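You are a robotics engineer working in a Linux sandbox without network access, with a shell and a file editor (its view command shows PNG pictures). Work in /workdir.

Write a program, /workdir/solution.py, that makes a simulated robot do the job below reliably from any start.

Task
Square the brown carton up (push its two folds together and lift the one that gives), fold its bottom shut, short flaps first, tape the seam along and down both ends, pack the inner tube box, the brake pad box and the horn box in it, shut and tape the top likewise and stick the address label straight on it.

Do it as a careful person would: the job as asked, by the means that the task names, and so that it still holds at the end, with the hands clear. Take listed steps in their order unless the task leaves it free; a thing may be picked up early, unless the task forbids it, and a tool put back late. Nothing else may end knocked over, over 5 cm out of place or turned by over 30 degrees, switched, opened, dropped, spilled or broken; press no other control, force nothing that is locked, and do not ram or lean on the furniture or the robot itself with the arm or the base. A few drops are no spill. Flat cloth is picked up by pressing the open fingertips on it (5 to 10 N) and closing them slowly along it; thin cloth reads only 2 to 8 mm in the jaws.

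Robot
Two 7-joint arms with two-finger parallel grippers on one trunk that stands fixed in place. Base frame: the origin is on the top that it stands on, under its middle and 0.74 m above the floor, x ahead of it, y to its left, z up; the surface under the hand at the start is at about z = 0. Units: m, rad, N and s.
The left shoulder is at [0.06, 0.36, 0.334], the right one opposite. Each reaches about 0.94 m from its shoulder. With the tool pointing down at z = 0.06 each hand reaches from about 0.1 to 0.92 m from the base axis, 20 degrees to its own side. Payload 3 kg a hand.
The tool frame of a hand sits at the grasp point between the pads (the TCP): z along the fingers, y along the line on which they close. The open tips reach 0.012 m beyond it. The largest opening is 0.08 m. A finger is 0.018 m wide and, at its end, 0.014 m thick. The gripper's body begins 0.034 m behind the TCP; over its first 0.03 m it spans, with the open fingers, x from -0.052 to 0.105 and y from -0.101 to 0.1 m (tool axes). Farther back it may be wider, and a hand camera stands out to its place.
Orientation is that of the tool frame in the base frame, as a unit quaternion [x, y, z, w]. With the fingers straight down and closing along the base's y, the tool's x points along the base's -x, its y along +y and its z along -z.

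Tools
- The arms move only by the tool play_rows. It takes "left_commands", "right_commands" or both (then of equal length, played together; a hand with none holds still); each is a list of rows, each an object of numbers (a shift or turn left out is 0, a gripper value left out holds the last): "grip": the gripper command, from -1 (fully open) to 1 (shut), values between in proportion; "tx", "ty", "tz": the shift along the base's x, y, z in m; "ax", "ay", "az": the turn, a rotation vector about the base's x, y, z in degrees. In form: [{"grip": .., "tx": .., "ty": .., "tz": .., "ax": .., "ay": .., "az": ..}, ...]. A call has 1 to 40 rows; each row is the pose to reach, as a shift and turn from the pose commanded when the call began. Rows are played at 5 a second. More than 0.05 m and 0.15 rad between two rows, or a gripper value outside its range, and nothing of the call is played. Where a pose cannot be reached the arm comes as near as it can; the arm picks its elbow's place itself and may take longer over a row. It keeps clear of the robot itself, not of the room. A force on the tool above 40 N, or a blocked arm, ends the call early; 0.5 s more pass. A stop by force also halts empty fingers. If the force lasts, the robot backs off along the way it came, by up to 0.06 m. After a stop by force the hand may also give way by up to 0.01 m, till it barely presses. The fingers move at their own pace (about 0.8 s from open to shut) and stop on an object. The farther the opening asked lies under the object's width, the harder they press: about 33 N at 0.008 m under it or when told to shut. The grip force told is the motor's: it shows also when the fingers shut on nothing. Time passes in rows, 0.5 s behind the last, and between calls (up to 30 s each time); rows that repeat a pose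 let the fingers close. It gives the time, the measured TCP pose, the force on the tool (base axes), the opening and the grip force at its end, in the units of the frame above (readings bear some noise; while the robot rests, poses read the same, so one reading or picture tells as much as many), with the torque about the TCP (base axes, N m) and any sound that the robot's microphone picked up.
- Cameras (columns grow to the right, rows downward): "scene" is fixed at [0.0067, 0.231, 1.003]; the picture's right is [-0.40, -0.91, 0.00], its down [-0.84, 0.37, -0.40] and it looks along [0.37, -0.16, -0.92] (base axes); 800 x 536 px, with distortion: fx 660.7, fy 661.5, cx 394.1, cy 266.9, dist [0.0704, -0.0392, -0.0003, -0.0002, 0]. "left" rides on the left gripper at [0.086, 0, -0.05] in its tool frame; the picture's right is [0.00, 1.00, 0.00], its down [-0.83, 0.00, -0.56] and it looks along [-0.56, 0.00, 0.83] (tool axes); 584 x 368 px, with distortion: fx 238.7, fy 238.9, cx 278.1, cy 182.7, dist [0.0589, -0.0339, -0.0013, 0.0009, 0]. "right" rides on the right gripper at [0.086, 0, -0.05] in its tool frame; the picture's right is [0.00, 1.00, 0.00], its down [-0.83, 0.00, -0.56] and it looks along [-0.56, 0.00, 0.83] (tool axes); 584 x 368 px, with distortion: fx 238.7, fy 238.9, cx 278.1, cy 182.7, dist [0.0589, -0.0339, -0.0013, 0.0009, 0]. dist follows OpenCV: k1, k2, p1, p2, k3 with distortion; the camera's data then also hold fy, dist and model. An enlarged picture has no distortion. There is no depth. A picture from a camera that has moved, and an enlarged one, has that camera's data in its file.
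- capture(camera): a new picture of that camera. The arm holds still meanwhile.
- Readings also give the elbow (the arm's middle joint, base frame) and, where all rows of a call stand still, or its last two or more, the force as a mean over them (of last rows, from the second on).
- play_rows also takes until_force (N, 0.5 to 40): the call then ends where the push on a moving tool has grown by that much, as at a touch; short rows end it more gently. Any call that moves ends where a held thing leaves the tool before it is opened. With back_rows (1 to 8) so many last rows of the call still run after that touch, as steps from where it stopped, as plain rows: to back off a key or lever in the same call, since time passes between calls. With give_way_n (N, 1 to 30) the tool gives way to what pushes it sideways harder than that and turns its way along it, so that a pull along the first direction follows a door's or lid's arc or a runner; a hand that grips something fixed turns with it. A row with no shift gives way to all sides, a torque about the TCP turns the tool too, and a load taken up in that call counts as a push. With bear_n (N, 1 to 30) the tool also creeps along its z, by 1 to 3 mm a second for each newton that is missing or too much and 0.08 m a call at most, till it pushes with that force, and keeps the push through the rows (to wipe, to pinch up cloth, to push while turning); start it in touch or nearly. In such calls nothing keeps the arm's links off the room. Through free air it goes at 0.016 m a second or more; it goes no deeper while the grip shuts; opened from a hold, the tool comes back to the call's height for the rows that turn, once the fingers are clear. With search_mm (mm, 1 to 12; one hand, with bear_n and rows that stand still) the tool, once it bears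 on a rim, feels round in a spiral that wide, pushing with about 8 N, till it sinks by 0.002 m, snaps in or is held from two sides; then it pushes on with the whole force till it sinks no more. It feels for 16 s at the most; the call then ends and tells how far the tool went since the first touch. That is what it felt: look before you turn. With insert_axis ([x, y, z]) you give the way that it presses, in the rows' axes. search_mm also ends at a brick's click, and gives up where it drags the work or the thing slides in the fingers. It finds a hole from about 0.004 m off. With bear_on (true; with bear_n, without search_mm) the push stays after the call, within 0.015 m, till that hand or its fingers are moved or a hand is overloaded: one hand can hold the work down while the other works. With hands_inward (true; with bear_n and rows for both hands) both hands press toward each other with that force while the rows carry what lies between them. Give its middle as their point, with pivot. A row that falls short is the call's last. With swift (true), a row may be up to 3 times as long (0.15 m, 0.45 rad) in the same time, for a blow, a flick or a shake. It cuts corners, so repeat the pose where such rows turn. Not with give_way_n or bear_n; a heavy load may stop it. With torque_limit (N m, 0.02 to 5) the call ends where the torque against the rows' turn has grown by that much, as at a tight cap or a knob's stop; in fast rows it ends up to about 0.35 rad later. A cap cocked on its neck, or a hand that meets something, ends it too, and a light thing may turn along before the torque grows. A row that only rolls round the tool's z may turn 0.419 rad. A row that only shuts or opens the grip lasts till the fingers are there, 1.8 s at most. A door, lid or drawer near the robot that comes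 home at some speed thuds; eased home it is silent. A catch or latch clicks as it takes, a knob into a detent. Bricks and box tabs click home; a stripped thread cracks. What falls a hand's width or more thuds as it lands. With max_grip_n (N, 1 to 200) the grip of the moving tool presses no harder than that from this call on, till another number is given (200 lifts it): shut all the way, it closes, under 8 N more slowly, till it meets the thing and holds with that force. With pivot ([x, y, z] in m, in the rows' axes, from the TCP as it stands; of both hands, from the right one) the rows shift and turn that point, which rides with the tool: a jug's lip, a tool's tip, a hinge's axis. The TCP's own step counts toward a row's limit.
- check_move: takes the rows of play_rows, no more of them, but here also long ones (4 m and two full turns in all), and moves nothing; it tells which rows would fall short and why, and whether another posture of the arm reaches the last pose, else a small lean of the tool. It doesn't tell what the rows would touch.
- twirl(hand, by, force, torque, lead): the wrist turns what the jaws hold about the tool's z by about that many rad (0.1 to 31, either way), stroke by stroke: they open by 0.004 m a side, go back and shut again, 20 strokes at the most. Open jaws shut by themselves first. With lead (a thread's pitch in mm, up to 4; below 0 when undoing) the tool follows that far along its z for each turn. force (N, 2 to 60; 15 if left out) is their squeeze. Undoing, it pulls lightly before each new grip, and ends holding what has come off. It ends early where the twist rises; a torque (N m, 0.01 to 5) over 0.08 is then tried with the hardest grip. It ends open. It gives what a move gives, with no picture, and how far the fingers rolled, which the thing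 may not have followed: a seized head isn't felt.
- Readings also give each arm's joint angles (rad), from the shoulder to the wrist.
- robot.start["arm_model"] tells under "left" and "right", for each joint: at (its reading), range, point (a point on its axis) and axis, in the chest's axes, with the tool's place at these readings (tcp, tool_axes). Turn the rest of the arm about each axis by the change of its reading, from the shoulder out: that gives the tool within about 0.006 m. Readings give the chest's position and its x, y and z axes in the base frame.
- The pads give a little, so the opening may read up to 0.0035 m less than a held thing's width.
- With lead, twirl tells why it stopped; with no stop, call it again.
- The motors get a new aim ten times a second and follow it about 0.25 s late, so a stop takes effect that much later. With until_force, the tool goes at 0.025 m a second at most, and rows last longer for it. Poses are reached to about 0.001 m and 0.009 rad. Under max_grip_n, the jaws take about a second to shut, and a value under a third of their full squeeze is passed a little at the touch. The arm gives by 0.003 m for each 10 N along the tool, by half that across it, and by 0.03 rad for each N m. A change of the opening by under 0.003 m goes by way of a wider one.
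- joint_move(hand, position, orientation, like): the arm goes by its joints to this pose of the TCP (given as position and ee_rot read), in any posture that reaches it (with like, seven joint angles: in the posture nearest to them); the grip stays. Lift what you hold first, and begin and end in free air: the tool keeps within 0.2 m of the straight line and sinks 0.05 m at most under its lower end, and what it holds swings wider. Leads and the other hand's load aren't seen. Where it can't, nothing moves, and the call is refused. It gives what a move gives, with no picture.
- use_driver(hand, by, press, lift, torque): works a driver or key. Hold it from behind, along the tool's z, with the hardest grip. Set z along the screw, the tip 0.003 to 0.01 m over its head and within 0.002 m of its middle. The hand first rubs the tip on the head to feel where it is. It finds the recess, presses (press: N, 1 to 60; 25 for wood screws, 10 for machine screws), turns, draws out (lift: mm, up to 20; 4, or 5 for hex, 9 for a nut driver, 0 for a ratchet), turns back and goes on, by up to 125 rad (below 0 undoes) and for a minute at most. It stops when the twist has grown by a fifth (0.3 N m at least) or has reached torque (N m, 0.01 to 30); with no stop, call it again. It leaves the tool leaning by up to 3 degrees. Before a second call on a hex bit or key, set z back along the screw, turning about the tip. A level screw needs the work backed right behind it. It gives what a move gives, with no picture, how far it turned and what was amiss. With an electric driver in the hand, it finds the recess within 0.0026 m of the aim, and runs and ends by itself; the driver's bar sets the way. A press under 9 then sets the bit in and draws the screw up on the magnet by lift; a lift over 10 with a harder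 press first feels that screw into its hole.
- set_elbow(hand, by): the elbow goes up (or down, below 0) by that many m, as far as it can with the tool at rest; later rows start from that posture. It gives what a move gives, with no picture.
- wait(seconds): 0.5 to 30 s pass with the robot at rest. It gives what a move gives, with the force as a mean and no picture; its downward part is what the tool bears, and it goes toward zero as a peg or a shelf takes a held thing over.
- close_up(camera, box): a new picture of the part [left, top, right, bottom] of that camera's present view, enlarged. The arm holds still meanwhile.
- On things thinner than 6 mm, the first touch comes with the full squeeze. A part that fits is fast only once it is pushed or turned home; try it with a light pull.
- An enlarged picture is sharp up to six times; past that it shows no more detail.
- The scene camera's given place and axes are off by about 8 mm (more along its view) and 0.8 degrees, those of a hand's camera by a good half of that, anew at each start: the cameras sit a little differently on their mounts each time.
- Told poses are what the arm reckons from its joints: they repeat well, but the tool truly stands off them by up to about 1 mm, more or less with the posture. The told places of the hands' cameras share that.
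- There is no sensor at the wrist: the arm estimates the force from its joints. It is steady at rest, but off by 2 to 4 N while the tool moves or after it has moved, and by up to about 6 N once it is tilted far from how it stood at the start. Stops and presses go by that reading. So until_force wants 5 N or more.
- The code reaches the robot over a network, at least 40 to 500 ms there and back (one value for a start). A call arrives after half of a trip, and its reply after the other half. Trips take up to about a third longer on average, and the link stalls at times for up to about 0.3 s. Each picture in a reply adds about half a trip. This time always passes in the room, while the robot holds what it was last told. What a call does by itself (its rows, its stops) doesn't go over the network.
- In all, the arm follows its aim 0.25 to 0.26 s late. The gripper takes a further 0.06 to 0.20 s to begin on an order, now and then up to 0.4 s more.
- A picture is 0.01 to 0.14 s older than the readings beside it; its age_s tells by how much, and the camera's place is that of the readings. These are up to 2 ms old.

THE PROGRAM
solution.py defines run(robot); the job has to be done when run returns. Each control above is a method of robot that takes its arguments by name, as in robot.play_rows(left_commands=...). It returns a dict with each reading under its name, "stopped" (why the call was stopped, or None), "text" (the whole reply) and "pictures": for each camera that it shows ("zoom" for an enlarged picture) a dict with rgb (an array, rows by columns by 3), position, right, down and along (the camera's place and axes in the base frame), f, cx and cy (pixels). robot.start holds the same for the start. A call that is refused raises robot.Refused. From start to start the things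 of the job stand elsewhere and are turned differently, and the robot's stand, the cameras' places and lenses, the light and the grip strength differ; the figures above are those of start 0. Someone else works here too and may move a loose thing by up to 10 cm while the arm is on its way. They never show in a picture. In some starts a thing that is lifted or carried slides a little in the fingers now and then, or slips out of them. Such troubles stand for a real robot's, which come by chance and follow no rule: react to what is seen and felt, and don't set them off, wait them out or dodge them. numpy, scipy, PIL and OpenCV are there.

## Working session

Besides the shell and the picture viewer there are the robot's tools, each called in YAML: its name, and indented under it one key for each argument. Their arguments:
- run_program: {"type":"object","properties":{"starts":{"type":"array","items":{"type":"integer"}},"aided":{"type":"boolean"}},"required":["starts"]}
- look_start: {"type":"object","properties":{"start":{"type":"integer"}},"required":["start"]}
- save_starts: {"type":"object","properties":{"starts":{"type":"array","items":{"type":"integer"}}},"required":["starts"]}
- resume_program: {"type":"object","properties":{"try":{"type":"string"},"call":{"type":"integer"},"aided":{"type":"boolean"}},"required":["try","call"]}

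Start 0 reads:
clock: 0.0
left_position: [0.4153, 0.5102, 0.3485]
left_ee_rot: [0.0, 1.0, 0.0, 0.0]
left_wrist_force: [0.0, 0.0, 0.0]
left_moment: [0.0, 0.0, 0.0]
left_width: 0.08
left_grip_force: 0.0
left_joint angles: [-0.393, -0.513, -0.007, 2.539, -0.003, 1.117, -0.396]
left_elbow: [-0.0172, 0.329, 0.6501]
right_position: [0.563, 0.0085, 0.3232]
right_ee_rot: [0.001, 1.0, 0.0, -0.001]
right_wrist_force: [0.0, 0.0, 0.0]
right_moment: [0.0, 0.0, 0.0]
right_width: 0.08
right_grip_force: 0.1
right_joint angles: [0.555, 0.236, 0.084, 1.782, -0.021, 1.126, 0.648]
right_elbow: [0.1869, -0.2728, 0.6219]
chest position: [-0.0001, 0.0002, 0.3341]
chest axes: [[1.0, 0.0, 0.0], [0.0, 1.0, 0.0], [0.0, 0.0, 1.0]]
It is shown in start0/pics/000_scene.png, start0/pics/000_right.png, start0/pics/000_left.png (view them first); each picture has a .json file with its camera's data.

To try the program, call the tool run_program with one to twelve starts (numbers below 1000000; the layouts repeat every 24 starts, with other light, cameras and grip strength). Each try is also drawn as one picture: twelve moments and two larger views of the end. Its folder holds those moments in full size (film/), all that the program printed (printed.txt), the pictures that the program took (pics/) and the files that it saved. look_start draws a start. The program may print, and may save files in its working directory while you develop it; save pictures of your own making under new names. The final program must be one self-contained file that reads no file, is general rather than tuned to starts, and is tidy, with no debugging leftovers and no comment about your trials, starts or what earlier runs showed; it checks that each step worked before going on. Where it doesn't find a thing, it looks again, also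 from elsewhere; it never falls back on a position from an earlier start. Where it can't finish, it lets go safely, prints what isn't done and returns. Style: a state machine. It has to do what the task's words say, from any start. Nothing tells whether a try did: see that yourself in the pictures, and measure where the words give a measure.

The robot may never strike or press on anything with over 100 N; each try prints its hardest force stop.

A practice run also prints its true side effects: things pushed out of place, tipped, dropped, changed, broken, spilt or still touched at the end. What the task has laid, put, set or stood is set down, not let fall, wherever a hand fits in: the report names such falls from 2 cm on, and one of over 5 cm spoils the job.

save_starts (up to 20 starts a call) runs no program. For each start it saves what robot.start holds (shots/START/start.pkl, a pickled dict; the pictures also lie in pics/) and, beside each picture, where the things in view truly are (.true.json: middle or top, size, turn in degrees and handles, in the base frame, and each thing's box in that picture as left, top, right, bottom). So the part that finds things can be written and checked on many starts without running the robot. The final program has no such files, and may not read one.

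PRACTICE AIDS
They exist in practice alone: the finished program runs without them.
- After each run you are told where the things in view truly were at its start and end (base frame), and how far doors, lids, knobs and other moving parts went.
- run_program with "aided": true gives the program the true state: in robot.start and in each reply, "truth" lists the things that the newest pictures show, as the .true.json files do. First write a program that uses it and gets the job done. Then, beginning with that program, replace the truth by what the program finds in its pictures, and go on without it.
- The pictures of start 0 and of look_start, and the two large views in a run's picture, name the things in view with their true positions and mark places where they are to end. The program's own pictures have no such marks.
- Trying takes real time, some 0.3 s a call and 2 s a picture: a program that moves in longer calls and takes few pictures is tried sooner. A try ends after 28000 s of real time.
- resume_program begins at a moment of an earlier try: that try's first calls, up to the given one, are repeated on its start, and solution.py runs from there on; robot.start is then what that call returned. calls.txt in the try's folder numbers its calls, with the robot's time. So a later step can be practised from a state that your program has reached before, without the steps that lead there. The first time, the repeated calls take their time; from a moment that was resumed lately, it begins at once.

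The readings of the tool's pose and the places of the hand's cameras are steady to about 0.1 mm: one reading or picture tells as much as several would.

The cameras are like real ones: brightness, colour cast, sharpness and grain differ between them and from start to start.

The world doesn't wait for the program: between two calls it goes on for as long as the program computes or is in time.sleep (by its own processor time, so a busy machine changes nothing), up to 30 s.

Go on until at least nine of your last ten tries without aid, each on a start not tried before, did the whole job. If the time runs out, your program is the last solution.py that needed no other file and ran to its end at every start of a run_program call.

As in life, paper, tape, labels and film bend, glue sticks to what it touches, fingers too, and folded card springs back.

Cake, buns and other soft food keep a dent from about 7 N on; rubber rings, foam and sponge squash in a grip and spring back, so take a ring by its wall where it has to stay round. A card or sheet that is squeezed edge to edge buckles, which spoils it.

```bash
cd /workdir; ls -laR . | head -50; nproc; free -g; python3 -V; pip list 2>/dev/null | head -80
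```

```text
.:
total 16
drwxr-xr-x  4 agent agent 4096 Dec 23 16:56 .
drwxr-xr-x 22 root  root  4096 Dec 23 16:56 ..
drwxr-xr-x  2 agent agent 4096 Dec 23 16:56 pics
drwxr-xr-x  3 agent agent 4096 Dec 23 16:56 start0

./pics:
total 8
drwxr-xr-x 2 agent agent 4096 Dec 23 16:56 .
drwxr-xr-x 4 agent agent 4096 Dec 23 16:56 ..

./start0:
total 12
drwxr-xr-x 3 agent agent 4096 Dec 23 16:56 .
drwxr-xr-x 4 agent agent 4096 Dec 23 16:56 ..
drwxr-xr-x 2 agent agent 4096 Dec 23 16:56 pics

./start0/pics:
total 1264
drwxr-xr-x 2 agent agent   4096 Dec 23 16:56 .
drwxr-xr-x 3 agent agent   4096 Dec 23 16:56 ..
-rw-r--r-- 1 agent agent    276 Jan  1  1970 000_left.json
-rw-r--r-- 1 agent agent 276580 Jan  1  1970 000_left.png
-rw-r--r-- 1 agent agent    275 Jan  1  1970 000_right.json
-rw-r--r-- 1 agent agent 332349 Jan  1  1970 000_right.png
-rw-r--r-- 1 agent agent    277 Jan  1  1970 000_scene.json
-rw-r--r-- 1 agent agent 656935 Jan  1  1970 000_scene.png
2
               total        used        free      shared  buff/cache   available
Mem:               3           0           3           0           0           3
Swap:              0           0           0
Python 3.13.15
```

View /workdir/start0/pics/000_scene.png

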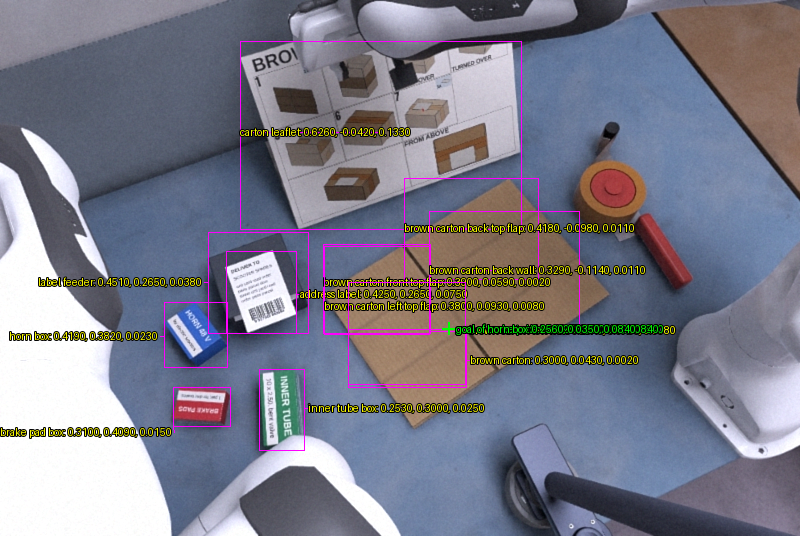

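View /workdir/start0/pics/000_right.png

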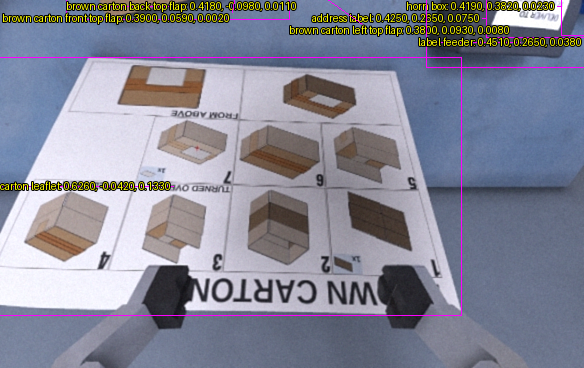

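View /workdir/start0/pics/000_left.png

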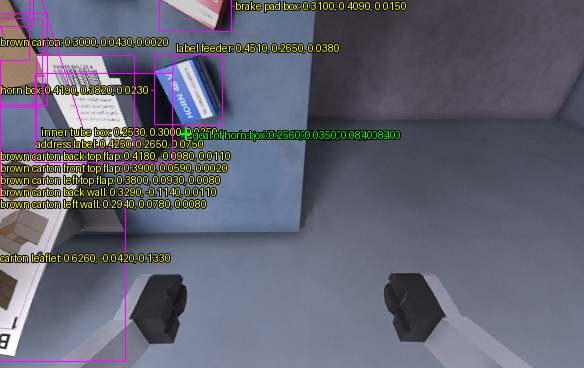

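save_starts:
  starts: [0,1,2,3,4,5,6,7,8,9,10,11]

```text
shots/0: start.pkl, pics/000_scene.true.json, pics/000_right.true.json, pics/000_left.true.json
shots/1: start.pkl, pics/000_scene.true.json, pics/000_right.true.json, pics/000_left.true.json
shots/2: start.pkl, pics/000_scene.true.json, pics/000_right.true.json, pics/000_left.true.json
shots/3: start.pkl, pics/000_scene.true.json, pics/000_right.true.json, pics/000_left.true.json
shots/4: start.pkl, pics/000_scene.true.json, pics/000_right.true.json, pics/000_left.true.json
shots/5: start.pkl, pics/000_scene.true.json, pics/000_right.true.json, pics/000_left.true.json
shots/6: start.pkl, pics/000_scene.true.json, pics/000_right.true.json, pics/000_left.true.json
shots/7: start.pkl, pics/000_scene.true.json, pics/000_right.true.json, pics/000_left.true.json
shots/8: start.pkl, pics/000_scene.true.json, pics/000_right.true.json, pics/000_left.true.json
shots/9: start.pkl, pics/000_scene.true.json, pics/000_right.true.json, pics/000_left.true.json
shots/10: start.pkl, pics/000_scene.true.json, pics/000_right.true.json, pics/000_left.true.json
shots/11: start.pkl, pics/000_scene.true.json, pics/000_right.true.json, pics/000_left.true.json
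```

```bash
cd /workdir; cat start0/pics/*.json; python3 -c "
import numpy, scipy, PIL, cv2
print(numpy.__version__, scipy.__version__, PIL.__version__, cv2.__version__)"; python3 -c "import matplotlib"; python3 -c "import mujoco"; which gcc g++
```

```text
{"position": [0.3296, 0.5105, 0.3986], "right": [0.0003, 1.0, -0.0004], "down": [0.8271, -0.0001, 0.5621], "along": [0.5621, -0.0006, -0.8271], "f": 238.7, "cx": 278.1, "cy": 182.7, "fy": 238.9, "dist": [0.0589, -0.0339, -0.0013, 0.0009, 0], "model": "radial", "age_s": 0.047}{"position": [0.4773, 0.0088, 0.3744], "right": [0.0023, 1.0, -0.0004], "down": [0.8271, -0.0017, 0.5621], "along": [0.5621, -0.0017, -0.8271], "f": 238.7, "cx": 278.1, "cy": 182.7, "fy": 238.9, "dist": [0.0589, -0.0339, -0.0013, 0.0009, 0], "model": "radial", "age_s": 0.02}{"position": [0.0067, 0.231, 1.003], "right": [-0.4048, -0.9144, 0.0], "down": [-0.8368, 0.3704, -0.4031], "along": [0.3686, -0.1632, -0.9152], "f": 660.7, "cx": 394.1, "cy": 266.9, "fy": 661.5, "dist": [0.0704, -0.0392, -0.0003, -0.0002, 0], "model": "radial", "age_s": 0.046}2.3.5 1.16.1 12.3.0 4.12.0Traceback (most recent call last):
  File "<string>", line 1, in <module>
    import matplotlib
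ModuleNotFoundError: No module named 'matplotlib'
which: no gcc in (/usr/local/sbin:/usr/local/bin:/usr/sbin:/usr/bin:/sbin:/bin)
which: no g++ in (/usr/local/sbin:/usr/local/bin:/usr/sbin:/usr/bin:/sbin:/bin)
```

```bash
cd /workdir; ls -R shots/0; cat shots/0/pics/000_scene.true.json; echo; python3 -c "
import pickle, pprint
s=pickle.load(open('shots/0/start.pkl','rb'))
for k,v in s.items():
    if k=='pictures':
        for c,p in v.items():
            print(c,{a:(b.shape if a=='rgb' else b) for a,b in p.items()})
    else:
        print(k, v)
"
```

```text
shots/0:
pics
start.pkl

shots/0/pics:
000_left.json
000_left.png
000_left.true.json
000_right.json
000_right.png
000_right.true.json
000_scene.json
000_scene.png
000_scene.true.json
{"time_s": 0.0, "things": [{"name": "brown carton", "centre": [0.3, 0.043, 0.002], "size": [0.23, 0.101, 0.004], "yaw": -80.0, "tilt": 0, "foot_top_z": [0.0, 0.004], "box": [348, 329, 466, 387]}, {"name": "inner tube box", "centre": [0.253, 0.3, 0.025], "size": [0.105, 0.052, 0.05], "yaw": 164.0, "tilt": 0, "foot_top_z": [0.0, 0.05], "box": [259, 369, 304, 450]}, {"name": "brown carton inside", "top": [0.256, 0.035, 0.084], "size": [0.218, 0.148], "yaw": -80.0}, {"name": "brake pad box", "centre": [0.31, 0.409, 0.015], "size": [0.07, 0.046, 0.03], "yaw": 62.0, "tilt": 0, "foot_top_z": [0.0, 0.03], "box": [173, 387, 230, 426]}, {"name": "horn box", "centre": [0.419, 0.382, 0.023], "size": [0.075, 0.055, 0.045], "yaw": -165.0, "tilt": 0, "foot_top_z": [0.0, 0.045], "box": [164, 302, 227, 367]}, {"name": "address label", "centre": [0.425, 0.265, 0.075], "size": [0.076, 0.114, 0.0], "yaw": -91.0, "tilt": 0, "foot_top_z": [0.075, 0.076], "box": [226, 251, 296, 333]}, {"name": "carton leaflet", "centre": [0.626, -0.042, 0.133], "size": [0.42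, 0.193, 0.265], "yaw": -92.0, "tilt": 0, "foot_top_z": [0.0, 0.265], "box": [240, 41, 521, 229]}, {"name": "brown carton back top flap", "centre": [0.418, -0.098, 0.011], "handles": [[0.45, -0.093, 0.011]], "moves": "turns", "axis": [-0.18, 0.98, 0.0], "pivot": [0.378, -0.105, 0.011], "now": 0.0, "shut_open": [90.0, 0.0], "box": [404, 178, 538, 279]}, {"name": "brown carton front top flap", "centre": [0.39, 0.059, 0.002], "handles": [[0.422, 0.065, 0.002]], "moves": "turns", "axis": [0.18, -0.98, 0.0], "pivot": [0.35, 0.052, 0.002], "now": 0.0, "shut_open": [90.0, 0.0], "box": [323, 244, 430, 333]}, {"name": "brown carton left top flap", "centre": [0.38, 0.093, 0.008], "handles": [[0.412, 0.099, 0.008]], "moves": "turns", "axis": [-0.18, 0.98, -0.03], "pivot": [0.34, 0.086, 0.008], "now": 0.0, "shut_open": [90.0, 0.0], "box": [324, 246, 429, 334]}, {"name": "label feeder", "centre": [0.451, 0.265, 0.038], "size": [0.12, 0.118, 0.075], "yaw": -91.0, "tilt": 0, "foot_top_z": [0.0, 0.075], "box": [208, 232, 308, 333]}, {"name": "brown carton back wall", "centre": [0.329, -0.114, 0.011], "moves": "turns", "axis": [-0.98, -0.18, 0.0], "pivot": [0.349, -0.228, 0.009], "now": 178.0, "shut_open": [90.0, 0.0], "box": [429, 211, 579, 331]}, {"name": "brown carton left wall", "centre": [0.294, 0.078, 0.008], "moves": "turns", "axis": [-0.98, -0.18, 0.0], "pivot": [0.308, -0.001, 0.01], "now": 2.0, "shut_open": [90.0, 0.0], "box": [348, 282, 465, 384]}]}
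stopped None
text clock: 0.0
left_position: [0.4153, 0.5102, 0.3485]
left_ee_rot: [0.0, 1.0, 0.0, 0.0]
left_wrist_force: [0.0, 0.0, 0.0]
left_moment: [0.0, 0.0, 0.0]
left_width: 0.08
left_grip_force: 0.0
left_joint angles: [-0.393, -0.513, -0.007, 2.539, -0.003, 1.117, -0.396]
left_elbow: [-0.0172, 0.329, 0.6501]
right_position: [0.563, 0.0085, 0.3232]
right_ee_rot: [0.001, 1.0, 0.0, -0.001]
right_wrist_force: [0.0, 0.0, 0.0]
right_moment: [0.0, 0.0, 0.0]
right_width: 0.08
right_grip_force: 0.1
right_joint angles: [0.555, 0.236, 0.084, 1.782, -0.021, 1.126, 0.648]
right_elbow: [0.1869, -0.2728, 0.6219]
chest position: [-0.0001, 0.0002, 0.3341]
chest axes: [[1.0, 0.0, 0.0], [0.0, 1.0, 0.0], [0.0, 0.0, 1.0]]
clock 0.0
left_position [0.4153, 0.5102, 0.3485]
left_ee_rot [0.0, 1.0, 0.0, 0.0]
left_wrist_force [0.0, 0.0, 0.0]
left_moment [0.0, 0.0, 0.0]
left_width 0.08
left_grip_force 0.0
left_joint angles [-0.393, -0.513, -0.007, 2.539, -0.003, 1.117, -0.396]
left_elbow [-0.0172, 0.329, 0.6501]
right_position [0.563, 0.0085, 0.3232]
right_ee_rot [0.001, 1.0, 0.0, -0.001]
right_wrist_force [0.0, 0.0, 0.0]
right_moment [0.0, 0.0, 0.0]
right_width 0.08
right_grip_force 0.1
right_joint angles [0.555, 0.236, 0.084, 1.782, -0.021, 1.126, 0.648]
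right_elbow [0.1869, -0.2728, 0.6219]
chest position [-0.0001, 0.0002, 0.3341]
chest axes [[1.0, 0.0, 0.0], [0.0, 1.0, 0.0], [0.0, 0.0, 1.0]]
scene {'position': array([0.0067, 0.231 , 1.003 ]), 'right': array([-0.4048, -0.9144,  0.    ]), 'down': array([-0.8368,  0.3704, -0.4031]), 'along': array([ 0.3686, -0.1632, -0.9152]), 'f': 660.7, 'cx': 394.1, 'cy': 266.9, 'fy': 661.5, 'dist': array([ 0.0704, -0.0392, -0.0003, -0.0002,  0.    ]), 'model': 'radial', 'age_s': 0.046, 'rgb': (536, 800, 3)}
right {'position': array([0.4773, 0.0088, 0.3744]), 'right': array([ 2.3e-03,  1.0e+00, -4.0e-04]), 'down': array([ 0.8271, -0.0017,  0.5621]), 'along': array([ 0.5621, -0.0017, -0.8271]), 'f': 238.7, 'cx': 278.1, 'cy': 182.7, 'fy': 238.9, 'dist': array([ 0.0589, -0.0339, -0.0013,  0.0009,  0.    ]), 'model': 'radial', 'age_s': 0.02, 'rgb': (368, 584, 3)}
left {'position': array([0.3296, 0.5105, 0.3986]), 'right': array([ 3.e-04,  1.e+00, -4.e-04]), 'down': array([ 8.271e-01, -1.000e-04,  5.621e-01]), 'along': array([ 5.621e-01, -6.000e-04, -8.271e-01]), 'f': 238.7, 'cx': 278.1, 'cy': 182.7, 'fy': 238.9, 'dist': array([ 0.0589, -0.0339, -0.0013,  0.0009,  0.    ]), 'model': 'radial', 'age_s': 0.047, 'rgb': (368, 584, 3)}
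arm_model {'left': {'at': [-0.39218, -0.51365, -0.00681, 2.53876, -0.00384, 1.11719, -0.39654], 'range': [[-2.86234, 2.86234], [-1.72788, 1.72788], [-2.86234, 2.86234], [0.10472, 3.03687], [-2.86234, 2.86234], [-0.57596, 3.12414], [-3.64774, 2.07694]], 'point': [[0.06, 0.36, 0.0], [0.06, 0.36, 0.0], [-0.0835, 0.3006, 0.2752], [-0.0173, 0.3286, 0.3158], [0.3342, 0.4762, 0.2215], [0.3342, 0.4762, 0.2215], [0.4154, 0.5101, 0.1144]], 'axis': [[0.0, 0.0, -1.0], [-0.3823, 0.9241, 0.0], [0.4541, 0.1878, -0.8709], [-0.3877, 0.9218, -0.0033], [-0.8289, -0.3471, 0.4387], [-0.3862, 0.9224, 0.0002], [0.0006, 0.0001, 1.0]], 'slides': [False, False, False, False, False, False, False], 'tcp': [0.4153, 0.5101, 0.0144], 'tool_axes': [[-1.0, 0.0, 0.0006], [0.0, 1.0, -0.0001], [-0.0006, -0.0001, -1.0]]}, 'right': {'at': [0.55589, 0.23632, 0.0836, 1.78216, -0.02112, 1.12486, 0.64839], 'range': [[-2.86234, 2.86234], [-1.72788, 1.72788], [-2.86234, 2.86234], [0.10472, 3.03687], [-2.86234, 2.86234], [-0.57596, 3.12414], [-3.64774, 2.07694]], 'point': [[0.06, -0.36, 0.0], [0.06, -0.36, 0.0], [0.1228, -0.321, 0.3073], [0.1871, -0.2729, 0.288], [0.4931, -0.0443, 0.1965], [0.4931, -0.0443, 0.1965], [0.5632, 0.0087, 0.0894]], 'axis': [[0.0, 0.0, 1.0], [-0.5277, 0.8495, 0.0], [0.1989, 0.1235, 0.9722], [-0.5947, 0.8037, 0.0195], [0.7199, 0.5432, -0.4321], [-0.6021, 0.7984, 0.0005], [-0.001, -0.0001, -1.0]], 'slides': [False, False, False, False, False, False, False], 'tcp': [0.5631, 0.0086, -0.0106], 'tool_axes': [[-1.0, 0.0021, 0.001], [0.0021, 1.0, -0.0001], [-0.001, -0.0001, -1.0]]}}
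```

save_starts:
  starts: [12,13,14,15,16,17,18,19,20,21,22,23]

```text
shots/12: start.pkl, pics/000_scene.true.json, pics/000_right.true.json, pics/000_left.true.json
shots/13: start.pkl, pics/000_scene.true.json, pics/000_right.true.json, pics/000_left.true.json
shots/14: start.pkl, pics/000_scene.true.json, pics/000_right.true.json, pics/000_left.true.json
shots/15: start.pkl, pics/000_scene.true.json, pics/000_right.true.json, pics/000_left.true.json
shots/16: start.pkl, pics/000_scene.true.json, pics/000_right.true.json, pics/000_left.true.json
shots/17: start.pkl, pics/000_scene.true.json, pics/000_right.true.json, pics/000_left.true.json
shots/18: start.pkl, pics/000_scene.true.json, pics/000_right.true.json, pics/000_left.true.json
shots/19: start.pkl, pics/000_scene.true.json, pics/000_right.true.json, pics/000_left.true.json
shots/20: start.pkl, pics/000_scene.true.json, pics/000_right.true.json, pics/000_left.true.json
shots/21: start.pkl, pics/000_scene.true.json, pics/000_right.true.json, pics/000_left.true.json
shots/22: start.pkl, pics/000_scene.true.json, pics/000_right.true.json, pics/000_left.true.json
shots/23: start.pkl, pics/000_scene.true.json, pics/000_right.true.json, pics/000_left.true.json
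```

```bash
cd /workdir; mkdir -p tmp; cat > tmp/mont.py <<'E'
import cv2, numpy as np, sys
def mont(files, cols, w=None, out='tmp/m.png', labels=None):
    ims=[cv2.imread(f) if isinstance(f,str) else f for f in files]
    if w is None: w=ims[0].shape[1]
    r=[]
    for i,im in enumerate(ims):
        h=int(round(im.shape[0]*w/im.shape[1]))
        im=cv2.resize(im,(w,h),interpolation=cv2.INTER_AREA if w<im.shape[1] else cv2.INTER_CUBIC)
        lab=labels[i] if labels else (files[i].split('/')[-1] if isinstance(files[i],str) else str(i))
        cv2.putText(im,lab,(4,16),0,0.5,(0,0,0),3);cv2.putText(im,lab,(4,16),0,0.5,(0,255,255),1)
        r.append(im)
    H=max(i.shape[0] for i in r)
    r=[np.pad(i,((0,H-i.shape[0]),(0,0),(0,0))) for i in r]
    while len(r)%cols: r.append(np.zeros_like(r[0]))
    cv2.imwrite(out,np.vstack([np.hstack(r[i:i+cols]) for i in range(0,len(r),cols)]))
if __name__=='__main__':
    mont(sys.argv[4:],int(sys.argv[2]),int(sys.argv[3]),sys.argv[1])
E
python3 -c "
import sys; sys.path.insert(0,'tmp')
from mont import *
for k in range(2):
    ids=range(12*k,12*k+12)
    mont([f'shots/{i}/pics/000_scene.png' for i in ids],3,640,f'tmp/m{k}.png',[str(i) for i in ids])
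"
python3 - <<'E'
import json
for i in range(24):
    t=json.load(open(f'/workdir/shots/{i}/pics/000_scene.true.json'))
    c=json.load(open(f'/workdir/shots/{i}/pics/000_scene.json'))
    print(i,c['position'])
    for x in t['things']:
        if 'size' in x: print('   ',x['name'],x.get('centre',x.get('top')),x['size'],x['yaw'])
E
```

```text
0 [0.0067, 0.231, 1.003]
    brown carton [0.3, 0.043, 0.002] [0.23, 0.101, 0.004] -80.0
    inner tube box [0.253, 0.3, 0.025] [0.105, 0.052, 0.05] 164.0
    brown carton inside [0.256, 0.035, 0.084] [0.218, 0.148] -80.0
    brake pad box [0.31, 0.409, 0.015] [0.07, 0.046, 0.03] 62.0
    horn box [0.419, 0.382, 0.023] [0.075, 0.055, 0.045] -165.0
    address label [0.425, 0.265, 0.075] [0.076, 0.114, 0.0] -91.0
    carton leaflet [0.626, -0.042, 0.133] [0.42, 0.193, 0.265] -92.0
    label feeder [0.451, 0.265, 0.038] [0.12, 0.118, 0.075] -91.0
1 [0.1159, -0.7144, 0.6873]
    brown carton [0.321, 0.049, 0.002] [0.23, 0.101, 0.004] -82.0
    inner tube box [0.195, 0.264, 0.025] [0.105, 0.052, 0.05] 113.0
    brown carton inside [0.277, 0.042, 0.084] [0.218, 0.148] -82.0
    brake pad box [0.259, 0.423, 0.015] [0.07, 0.046, 0.03] -81.0
    horn box [0.365, 0.388, 0.023] [0.075, 0.055, 0.045] -123.0
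    address label [0.511, 0.208, 0.075] [0.076, 0.114, 0.0] -72.0
    carton leaflet [0.601, -0.149, 0.133] [0.42, 0.193, 0.265] -87.0
    red tape gun [0.312, -0.344, 0.029] [0.307, 0.125, 0.058] -20.0
    label feeder [0.535, 0.216, 0.038] [0.12, 0.118, 0.075] -72.0
2 [0.1914, -0.6281, 0.615]
    brown carton [0.301, 0.02, 0.002] [0.23, 0.101, 0.004] -88.0
    inner tube box [0.181, 0.215, 0.025] [0.105, 0.052, 0.05] -145.0
    brown carton inside [0.257, 0.019, 0.084] [0.218, 0.148] -88.0
    brake pad box [0.281, 0.458, 0.015] [0.07, 0.046, 0.03] -141.0
    horn box [0.319, 0.302, 0.023] [0.075, 0.055, 0.045] -7.0
    address label [0.489, 0.215, 0.075] [0.076, 0.114, 0.0] -77.0
    carton leaflet [0.636, -0.092, 0.133] [0.42, 0.193, 0.265] -91.0
    label feeder [0.514, 0.22, 0.038] [0.12, 0.118, 0.075] -77.0
3 [-0.0417, 0.0445, 1.0612]
    brown carton [0.301, 0.057, 0.002] [0.23, 0.101, 0.004] -88.0
    inner tube box [0.275, 0.291, 0.025] [0.105, 0.052, 0.05] 77.0
    brown carton inside [0.256, 0.055, 0.084] [0.218, 0.148] -88.0
    brake pad box [0.27, 0.434, 0.015] [0.07, 0.046, 0.03] 58.0
    horn box [0.419, 0.413, 0.023] [0.075, 0.055, 0.045] -41.0
    address label [0.463, 0.234, 0.075] [0.076, 0.114, 0.0] -89.0
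    carton leaflet [0.609, -0.172, 0.133] [0.42, 0.193, 0.265] -89.0
    label feeder [0.489, 0.235, 0.038] [0.12, 0.118, 0.075] -89.0
4 [0.1181, -0.6823, 0.7295]
    inner tube box [0.199, 0.152, 0.025] [0.105, 0.052, 0.05] 132.0
    brown carton inside [0.258, -0.122, 0.084] [0.218, 0.148] -96.0
    brake pad box [0.33, 0.363, 0.015] [0.07, 0.046, 0.03] 130.0
    horn box [0.336, 0.226, 0.023] [0.075, 0.055, 0.045] 101.0
    address label [0.454, 0.222, 0.075] [0.076, 0.114, 0.0] -63.0
    carton leaflet [0.637, -0.193, 0.133] [0.42, 0.193, 0.265] -91.0
    label feeder [0.477, 0.234, 0.038] [0.12, 0.118, 0.075] -63.0
5 [0.0592, 0.1502, 1.0339]
    brown carton [0.291, 0.122, 0.002] [0.23, 0.101, 0.004] -79.0
    inner tube box [0.24, 0.324, 0.025] [0.105, 0.052, 0.05] 150.0
    brown carton inside [0.247, 0.114, 0.084] [0.218, 0.148] -79.0
    brake pad box [0.348, 0.327, 0.015] [0.07, 0.046, 0.03] -76.0
    horn box [0.428, 0.47, 0.023] [0.075, 0.055, 0.045] 77.0
    address label [0.441, 0.33, 0.075] [0.076, 0.114, 0.0] -98.0
    carton leaflet [0.575, -0.06, 0.133] [0.42, 0.193, 0.265] -91.0
    label feeder [0.466, 0.326, 0.038] [0.12, 0.118, 0.075] -98.0
6 [0.184, -0.6052, 0.7593]
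    brown carton [0.251, 0.003, 0.002] [0.23, 0.101, 0.004] -105.0
    inner tube box [0.26, 0.239, 0.025] [0.105, 0.052, 0.05] 161.0
    brown carton inside [0.208, 0.015, 0.084] [0.218, 0.148] -105.0
    brake pad box [0.363, 0.412, 0.015] [0.07, 0.046, 0.03] -118.0
    horn box [0.228, 0.341, 0.023] [0.075, 0.055, 0.045] -3.0
    address label [0.378, 0.245, 0.075] [0.076, 0.114, 0.0] -90.0
    carton leaflet [0.636, -0.12, 0.133] [0.42, 0.193, 0.265] -90.0
    label feeder [0.404, 0.245, 0.038] [0.12, 0.118, 0.075] -90.0
7 [-0.0957, 0.0251, 0.8847]
    brown carton [0.301, 0.015, 0.002] [0.23, 0.101, 0.004] -71.0
    inner tube box [0.198, 0.25, 0.025] [0.105, 0.052, 0.05] 152.0
    brown carton inside [0.259, 0.0, 0.084] [0.218, 0.148] -71.0
    brake pad box [0.255, 0.413, 0.015] [0.07, 0.046, 0.03] 88.0
    horn box [0.332, 0.244, 0.023] [0.075, 0.055, 0.045] 73.0
    address label [0.507, 0.202, 0.075] [0.076, 0.114, 0.0] -74.0
    carton leaflet [0.625, -0.106, 0.133] [0.42, 0.193, 0.265] -84.0
    label feeder [0.532, 0.209, 0.038] [0.12, 0.118, 0.075] -74.0
8 [-0.0244, 0.0315, 1.0116]
    brown carton [0.249, 0.019, 0.002] [0.23, 0.101, 0.004] -67.0
    inner tube box [0.426, 0.428, 0.025] [0.105, 0.052, 0.05] -132.0
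    brown carton inside [0.208, 0.001, 0.084] [0.218, 0.148] -67.0
    brake pad box [0.339, 0.255, 0.015] [0.07, 0.046, 0.03] 108.0
    horn box [0.196, 0.266, 0.023] [0.075, 0.055, 0.045] 44.0
    address label [0.454, 0.256, 0.075] [0.076, 0.114, 0.0] -96.0
    carton leaflet [0.631, -0.044, 0.133] [0.42, 0.193, 0.265] -89.0
    label feeder [0.48, 0.254, 0.038] [0.12, 0.118, 0.075] -96.0
9 [-0.0721, 0.0512, 0.993]
    brown carton [0.274, 0.002, 0.002] [0.23, 0.101, 0.004] -95.0
    inner tube box [0.166, 0.228, 0.025] [0.105, 0.052, 0.05] -87.0
    brown carton inside [0.23, 0.006, 0.084] [0.218, 0.148] -95.0
    brake pad box [0.299, 0.239, 0.015] [0.07, 0.046, 0.03] -68.0
    horn box [0.369, 0.428, 0.023] [0.075, 0.055, 0.045] 175.0
    address label [0.469, 0.287, 0.075] [0.076, 0.114, 0.0] -112.0
    carton leaflet [0.593, -0.046, 0.133] [0.42, 0.193, 0.265] -89.0
    label feeder [0.493, 0.277, 0.038] [0.12, 0.118, 0.075] -112.0
10 [-0.6644, -0.5127, 1.2566]
    brown carton [0.275, 0.25, 0.002] [0.23, 0.101, 0.004] -75.0
    inner tube box [0.397, 0.621, 0.025] [0.105, 0.052, 0.05] 35.0
    brown carton inside [0.232, 0.239, 0.084] [0.218, 0.148] -75.0
    brake pad box [0.128, 0.59, 0.015] [0.07, 0.046, 0.03] -128.0
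    horn box [0.249, 0.434, 0.023] [0.075, 0.055, 0.045] -35.0
    address label [0.48, 0.462, 0.075] [0.076, 0.114, 0.0] -103.0
    carton leaflet [0.602, 0.119, 0.133] [0.42, 0.193, 0.265] -96.0
    red tape gun [0.371, -0.185, 0.029] [0.307, 0.125, 0.058] 1.0
    label feeder [0.505, 0.456, 0.038] [0.12, 0.118, 0.075] -103.0
11 [-0.2977, -0.5088, 0.9788]
    brown carton [0.221, 0.217, 0.002] [0.23, 0.101, 0.004] -106.0
    inner tube box [0.224, 0.443, 0.025] [0.105, 0.052, 0.05] -64.0
    brown carton inside [0.178, 0.229, 0.084] [0.218, 0.148] -106.0
    brake pad box [0.403, 0.58, 0.015] [0.07, 0.046, 0.03] -33.0
    horn box [0.352, 0.445, 0.023] [0.075, 0.055, 0.045] 123.0
    address label [0.489, 0.432, 0.075] [0.076, 0.114, 0.0] -89.0
    carton leaflet [0.585, 0.028, 0.133] [0.42, 0.193, 0.265] -101.0
    label feeder [0.515, 0.432, 0.038] [0.12, 0.118, 0.075] -89.0
12 [0.0001, 0.05, 0.9825]
    brown carton [0.371, 0.019, 0.002] [0.23, 0.101, 0.004] -94.0
    inner tube box [0.284, 0.276, 0.025] [0.105, 0.052, 0.05] 4.0
    brown carton inside [0.327, 0.022, 0.084] [0.218, 0.148] -94.0
    brake pad box [0.227, 0.378, 0.015] [0.07, 0.046, 0.03] -121.0
    horn box [0.392, 0.42, 0.023] [0.075, 0.055, 0.045] -157.0
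    address label [0.499, 0.243, 0.075] [0.076, 0.114, 0.0] -87.0
    carton leaflet [0.634, -0.075, 0.133] [0.42, 0.193, 0.265] -89.0
    label feeder [0.525, 0.244, 0.038] [0.12, 0.118, 0.075] -87.0
13 [-0.0916, 0.0174, 0.8863]
    brown carton [0.288, 0.052, 0.002] [0.23, 0.101, 0.004] -99.0
    inner tube box [0.258, 0.231, 0.025] [0.105, 0.052, 0.05] -3.0
    brown carton inside [0.244, 0.059, 0.084] [0.218, 0.148] -99.0
    brake pad box [0.284, 0.351, 0.015] [0.07, 0.046, 0.03] -73.0
    horn box [0.372, 0.224, 0.023] [0.075, 0.055, 0.045] -179.0
    address label [0.475, 0.26, 0.075] [0.076, 0.114, 0.0] -75.0
    carton leaflet [0.632, -0.068, 0.133] [0.42, 0.193, 0.265] -90.0
    label feeder [0.5, 0.267, 0.038] [0.12, 0.118, 0.075] -75.0
14 [0.1133, 0.1599, 1.0124]
    brown carton [0.301, 0.175, 0.002] [0.23, 0.101, 0.004] -64.0
    inner tube box [0.29, 0.394, 0.025] [0.105, 0.052, 0.05] -109.0
    brown carton inside [0.261, 0.155, 0.084] [0.218, 0.148] -64.0
    brake pad box [0.188, 0.526, 0.015] [0.07, 0.046, 0.03] -124.0
    horn box [0.375, 0.531, 0.023] [0.075, 0.055, 0.045] -36.0
    address label [0.504, 0.353, 0.075] [0.076, 0.114, 0.0] -89.0
    carton leaflet [0.634, 0.029, 0.133] [0.42, 0.193, 0.265] -91.0
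    label feeder [0.53, 0.353, 0.038] [0.12, 0.118, 0.075] -89.0
15 [0.0399, 0.1209, 1.0683]
    brown carton [0.258, 0.088, 0.002] [0.23, 0.101, 0.004] -107.0
    inner tube box [0.245, 0.332, 0.025] [0.105, 0.052, 0.05] -42.0
    brown carton inside [0.215, 0.101, 0.084] [0.218, 0.148] -107.0
    brake pad box [0.288, 0.524, 0.015] [0.07, 0.046, 0.03] 43.0
    horn box [0.398, 0.324, 0.023] [0.075, 0.055, 0.045] -157.0
    address label [0.508, 0.294, 0.075] [0.076, 0.114, 0.0] -98.0
    carton leaflet [0.624, -0.065, 0.133] [0.42, 0.193, 0.265] -93.0
    label feeder [0.533, 0.29, 0.038] [0.12, 0.118, 0.075] -98.0
16 [-0.0013, 0.7174, 0.7383]
    brown carton [0.369, 0.028, 0.002] [0.23, 0.101, 0.004] -95.0
    inner tube box [0.281, 0.234, 0.025] [0.105, 0.052, 0.05] -55.0
    brown carton inside [0.325, 0.032, 0.084] [0.218, 0.148] -95.0
    brake pad box [0.275, 0.364, 0.015] [0.07, 0.046, 0.03] 159.0
    horn box [0.418, 0.419, 0.023] [0.075, 0.055, 0.045] 179.0
    address label [0.469, 0.235, 0.075] [0.076, 0.114, 0.0] -88.0
    carton leaflet [0.626, -0.063, 0.133] [0.42, 0.193, 0.265] -86.0
    label feeder [0.495, 0.236, 0.038] [0.12, 0.118, 0.075] -88.0
17 [0.0042, -0.1713, 0.8981]
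    brown carton [0.285, 0.199, 0.002] [0.23, 0.101, 0.004] -68.0
    inner tube box [0.247, 0.641, 0.025] [0.105, 0.052, 0.05] -137.0
    brown carton inside [0.244, 0.182, 0.084] [0.218, 0.148] -68.0
    brake pad box [0.459, 0.622, 0.015] [0.07, 0.046, 0.03] -22.0
    horn box [0.297, 0.434, 0.023] [0.075, 0.055, 0.045] 50.0
    address label [0.425, 0.451, 0.075] [0.076, 0.114, 0.0] -105.0
    label feeder [0.45, 0.445, 0.038] [0.12, 0.118, 0.075] -105.0
    carton leaflet [0.629, 0.132, 0.133] [0.42, 0.193, 0.265] -88.0
    red tape gun [0.337, -0.175, 0.029] [0.307, 0.125, 0.058] -19.0
18 [0.0861, 0.319, 1.1063]
    brown carton [0.35, 0.221, 0.002] [0.23, 0.101, 0.004] -104.0
    inner tube box [0.276, 0.479, 0.025] [0.105, 0.052, 0.05] 73.0
    brown carton inside [0.307, 0.231, 0.084] [0.218, 0.148] -104.0
    brake pad box [0.246, 0.62, 0.015] [0.07, 0.046, 0.03] 160.0
    horn box [0.371, 0.595, 0.023] [0.075, 0.055, 0.045] -92.0
    address label [0.476, 0.461, 0.075] [0.076, 0.114, 0.0] -96.0
    carton leaflet [0.623, 0.045, 0.133] [0.42, 0.193, 0.265] -92.0
19 [-0.0456, -0.0699, 0.9954]
    inner tube box [0.34, 0.233, 0.025] [0.105, 0.052, 0.05] -155.0
    brown carton inside [0.205, 0.018, 0.084] [0.218, 0.148] -85.0
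    brake pad box [0.163, 0.218, 0.015] [0.07, 0.046, 0.03] -19.0
    horn box [0.324, 0.349, 0.023] [0.075, 0.055, 0.045] 38.0
    address label [0.492, 0.23, 0.075] [0.076, 0.114, 0.0] -75.0
    carton leaflet [0.618, -0.082, 0.133] [0.42, 0.193, 0.265] -92.0
    label feeder [0.517, 0.237, 0.038] [0.12, 0.118, 0.075] -75.0
20 [0.0379, -0.1573, 0.8822]
    brown carton [0.238, 0.226, 0.002] [0.23, 0.101, 0.004] -64.0
    inner tube box [0.232, 0.418, 0.025] [0.105, 0.052, 0.05] -167.0
    brown carton inside [0.198, 0.206, 0.084] [0.218, 0.148] -64.0
    brake pad box [0.292, 0.529, 0.015] [0.07, 0.046, 0.03] 178.0
    horn box [0.337, 0.623, 0.023] [0.075, 0.055, 0.045] 80.0
    address label [0.434, 0.455, 0.075] [0.076, 0.114, 0.0] -103.0
    carton leaflet [0.596, 0.135, 0.133] [0.42, 0.193, 0.265] -98.0
    label feeder [0.459, 0.449, 0.038] [0.12, 0.118, 0.075] -103.0
21 [-0.0068, 0.0685, 1.1401]
    brown carton [0.276, 0.071, 0.002] [0.23, 0.101, 0.004] -79.0
    inner tube box [0.312, 0.42, 0.025] [0.105, 0.052, 0.05] -114.0
    brown carton inside [0.232, 0.062, 0.084] [0.218, 0.148] -79.0
    brake pad box [0.035, 0.227, 0.015] [0.07, 0.046, 0.03] 60.0
    horn box [0.287, 0.26, 0.023] [0.075, 0.055, 0.045] 36.0
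    address label [0.487, 0.271, 0.075] [0.076, 0.114, 0.0] -123.0
    carton leaflet [0.625, -0.071, 0.133] [0.42, 0.193, 0.265] -89.0
    label feeder [0.508, 0.257, 0.038] [0.12, 0.118, 0.075] -123.0
    red tape gun [0.335, -0.399, 0.029] [0.307, 0.125, 0.058] 14.0
22 [0.0522, 0.032, 1.1192]
    brown carton [0.22, 0.058, 0.002] [0.23, 0.101, 0.004] -85.0
    inner tube box [0.179, 0.248, 0.025] [0.105, 0.052, 0.05] 149.0
    brown carton inside [0.175, 0.053, 0.084] [0.218, 0.148] -85.0
    brake pad box [0.304, 0.375, 0.015] [0.07, 0.046, 0.03] 116.0
    horn box [0.348, 0.226, 0.023] [0.075, 0.055, 0.045] 169.0
    address label [0.499, 0.255, 0.075] [0.076, 0.114, 0.0] -103.0
    red tape gun [0.334, -0.393, 0.029] [0.307, 0.125, 0.058] -23.0
    carton leaflet [0.641, -0.062, 0.133] [0.42, 0.193, 0.265] -90.0
    label feeder [0.524, 0.249, 0.038] [0.12, 0.118, 0.075] -103.0
23 [-0.1974, -0.256, 0.7135]
    brown carton [0.24, 0.208, 0.002] [0.23, 0.101, 0.004] -79.0
    inner tube box [0.432, 0.603, 0.025] [0.105, 0.052, 0.05] -115.0
    brown carton inside [0.196, 0.199, 0.084] [0.218, 0.148] -79.0
    brake pad box [0.185, 0.534, 0.015] [0.07, 0.046, 0.03] -157.0
    horn box [0.372, 0.449, 0.023] [0.075, 0.055, 0.045] -98.0
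    address label [0.482, 0.434, 0.075] [0.076, 0.114, 0.0] -89.0
    carton leaflet [0.601, 0.129, 0.133] [0.42, 0.193, 0.265] -92.0
    label feeder [0.508, 0.435, 0.038] [0.12, 0.118, 0.075] -89.0
    red tape gun [0.279, -0.175, 0.029] [0.307, 0.125, 0.058] -13.0
```

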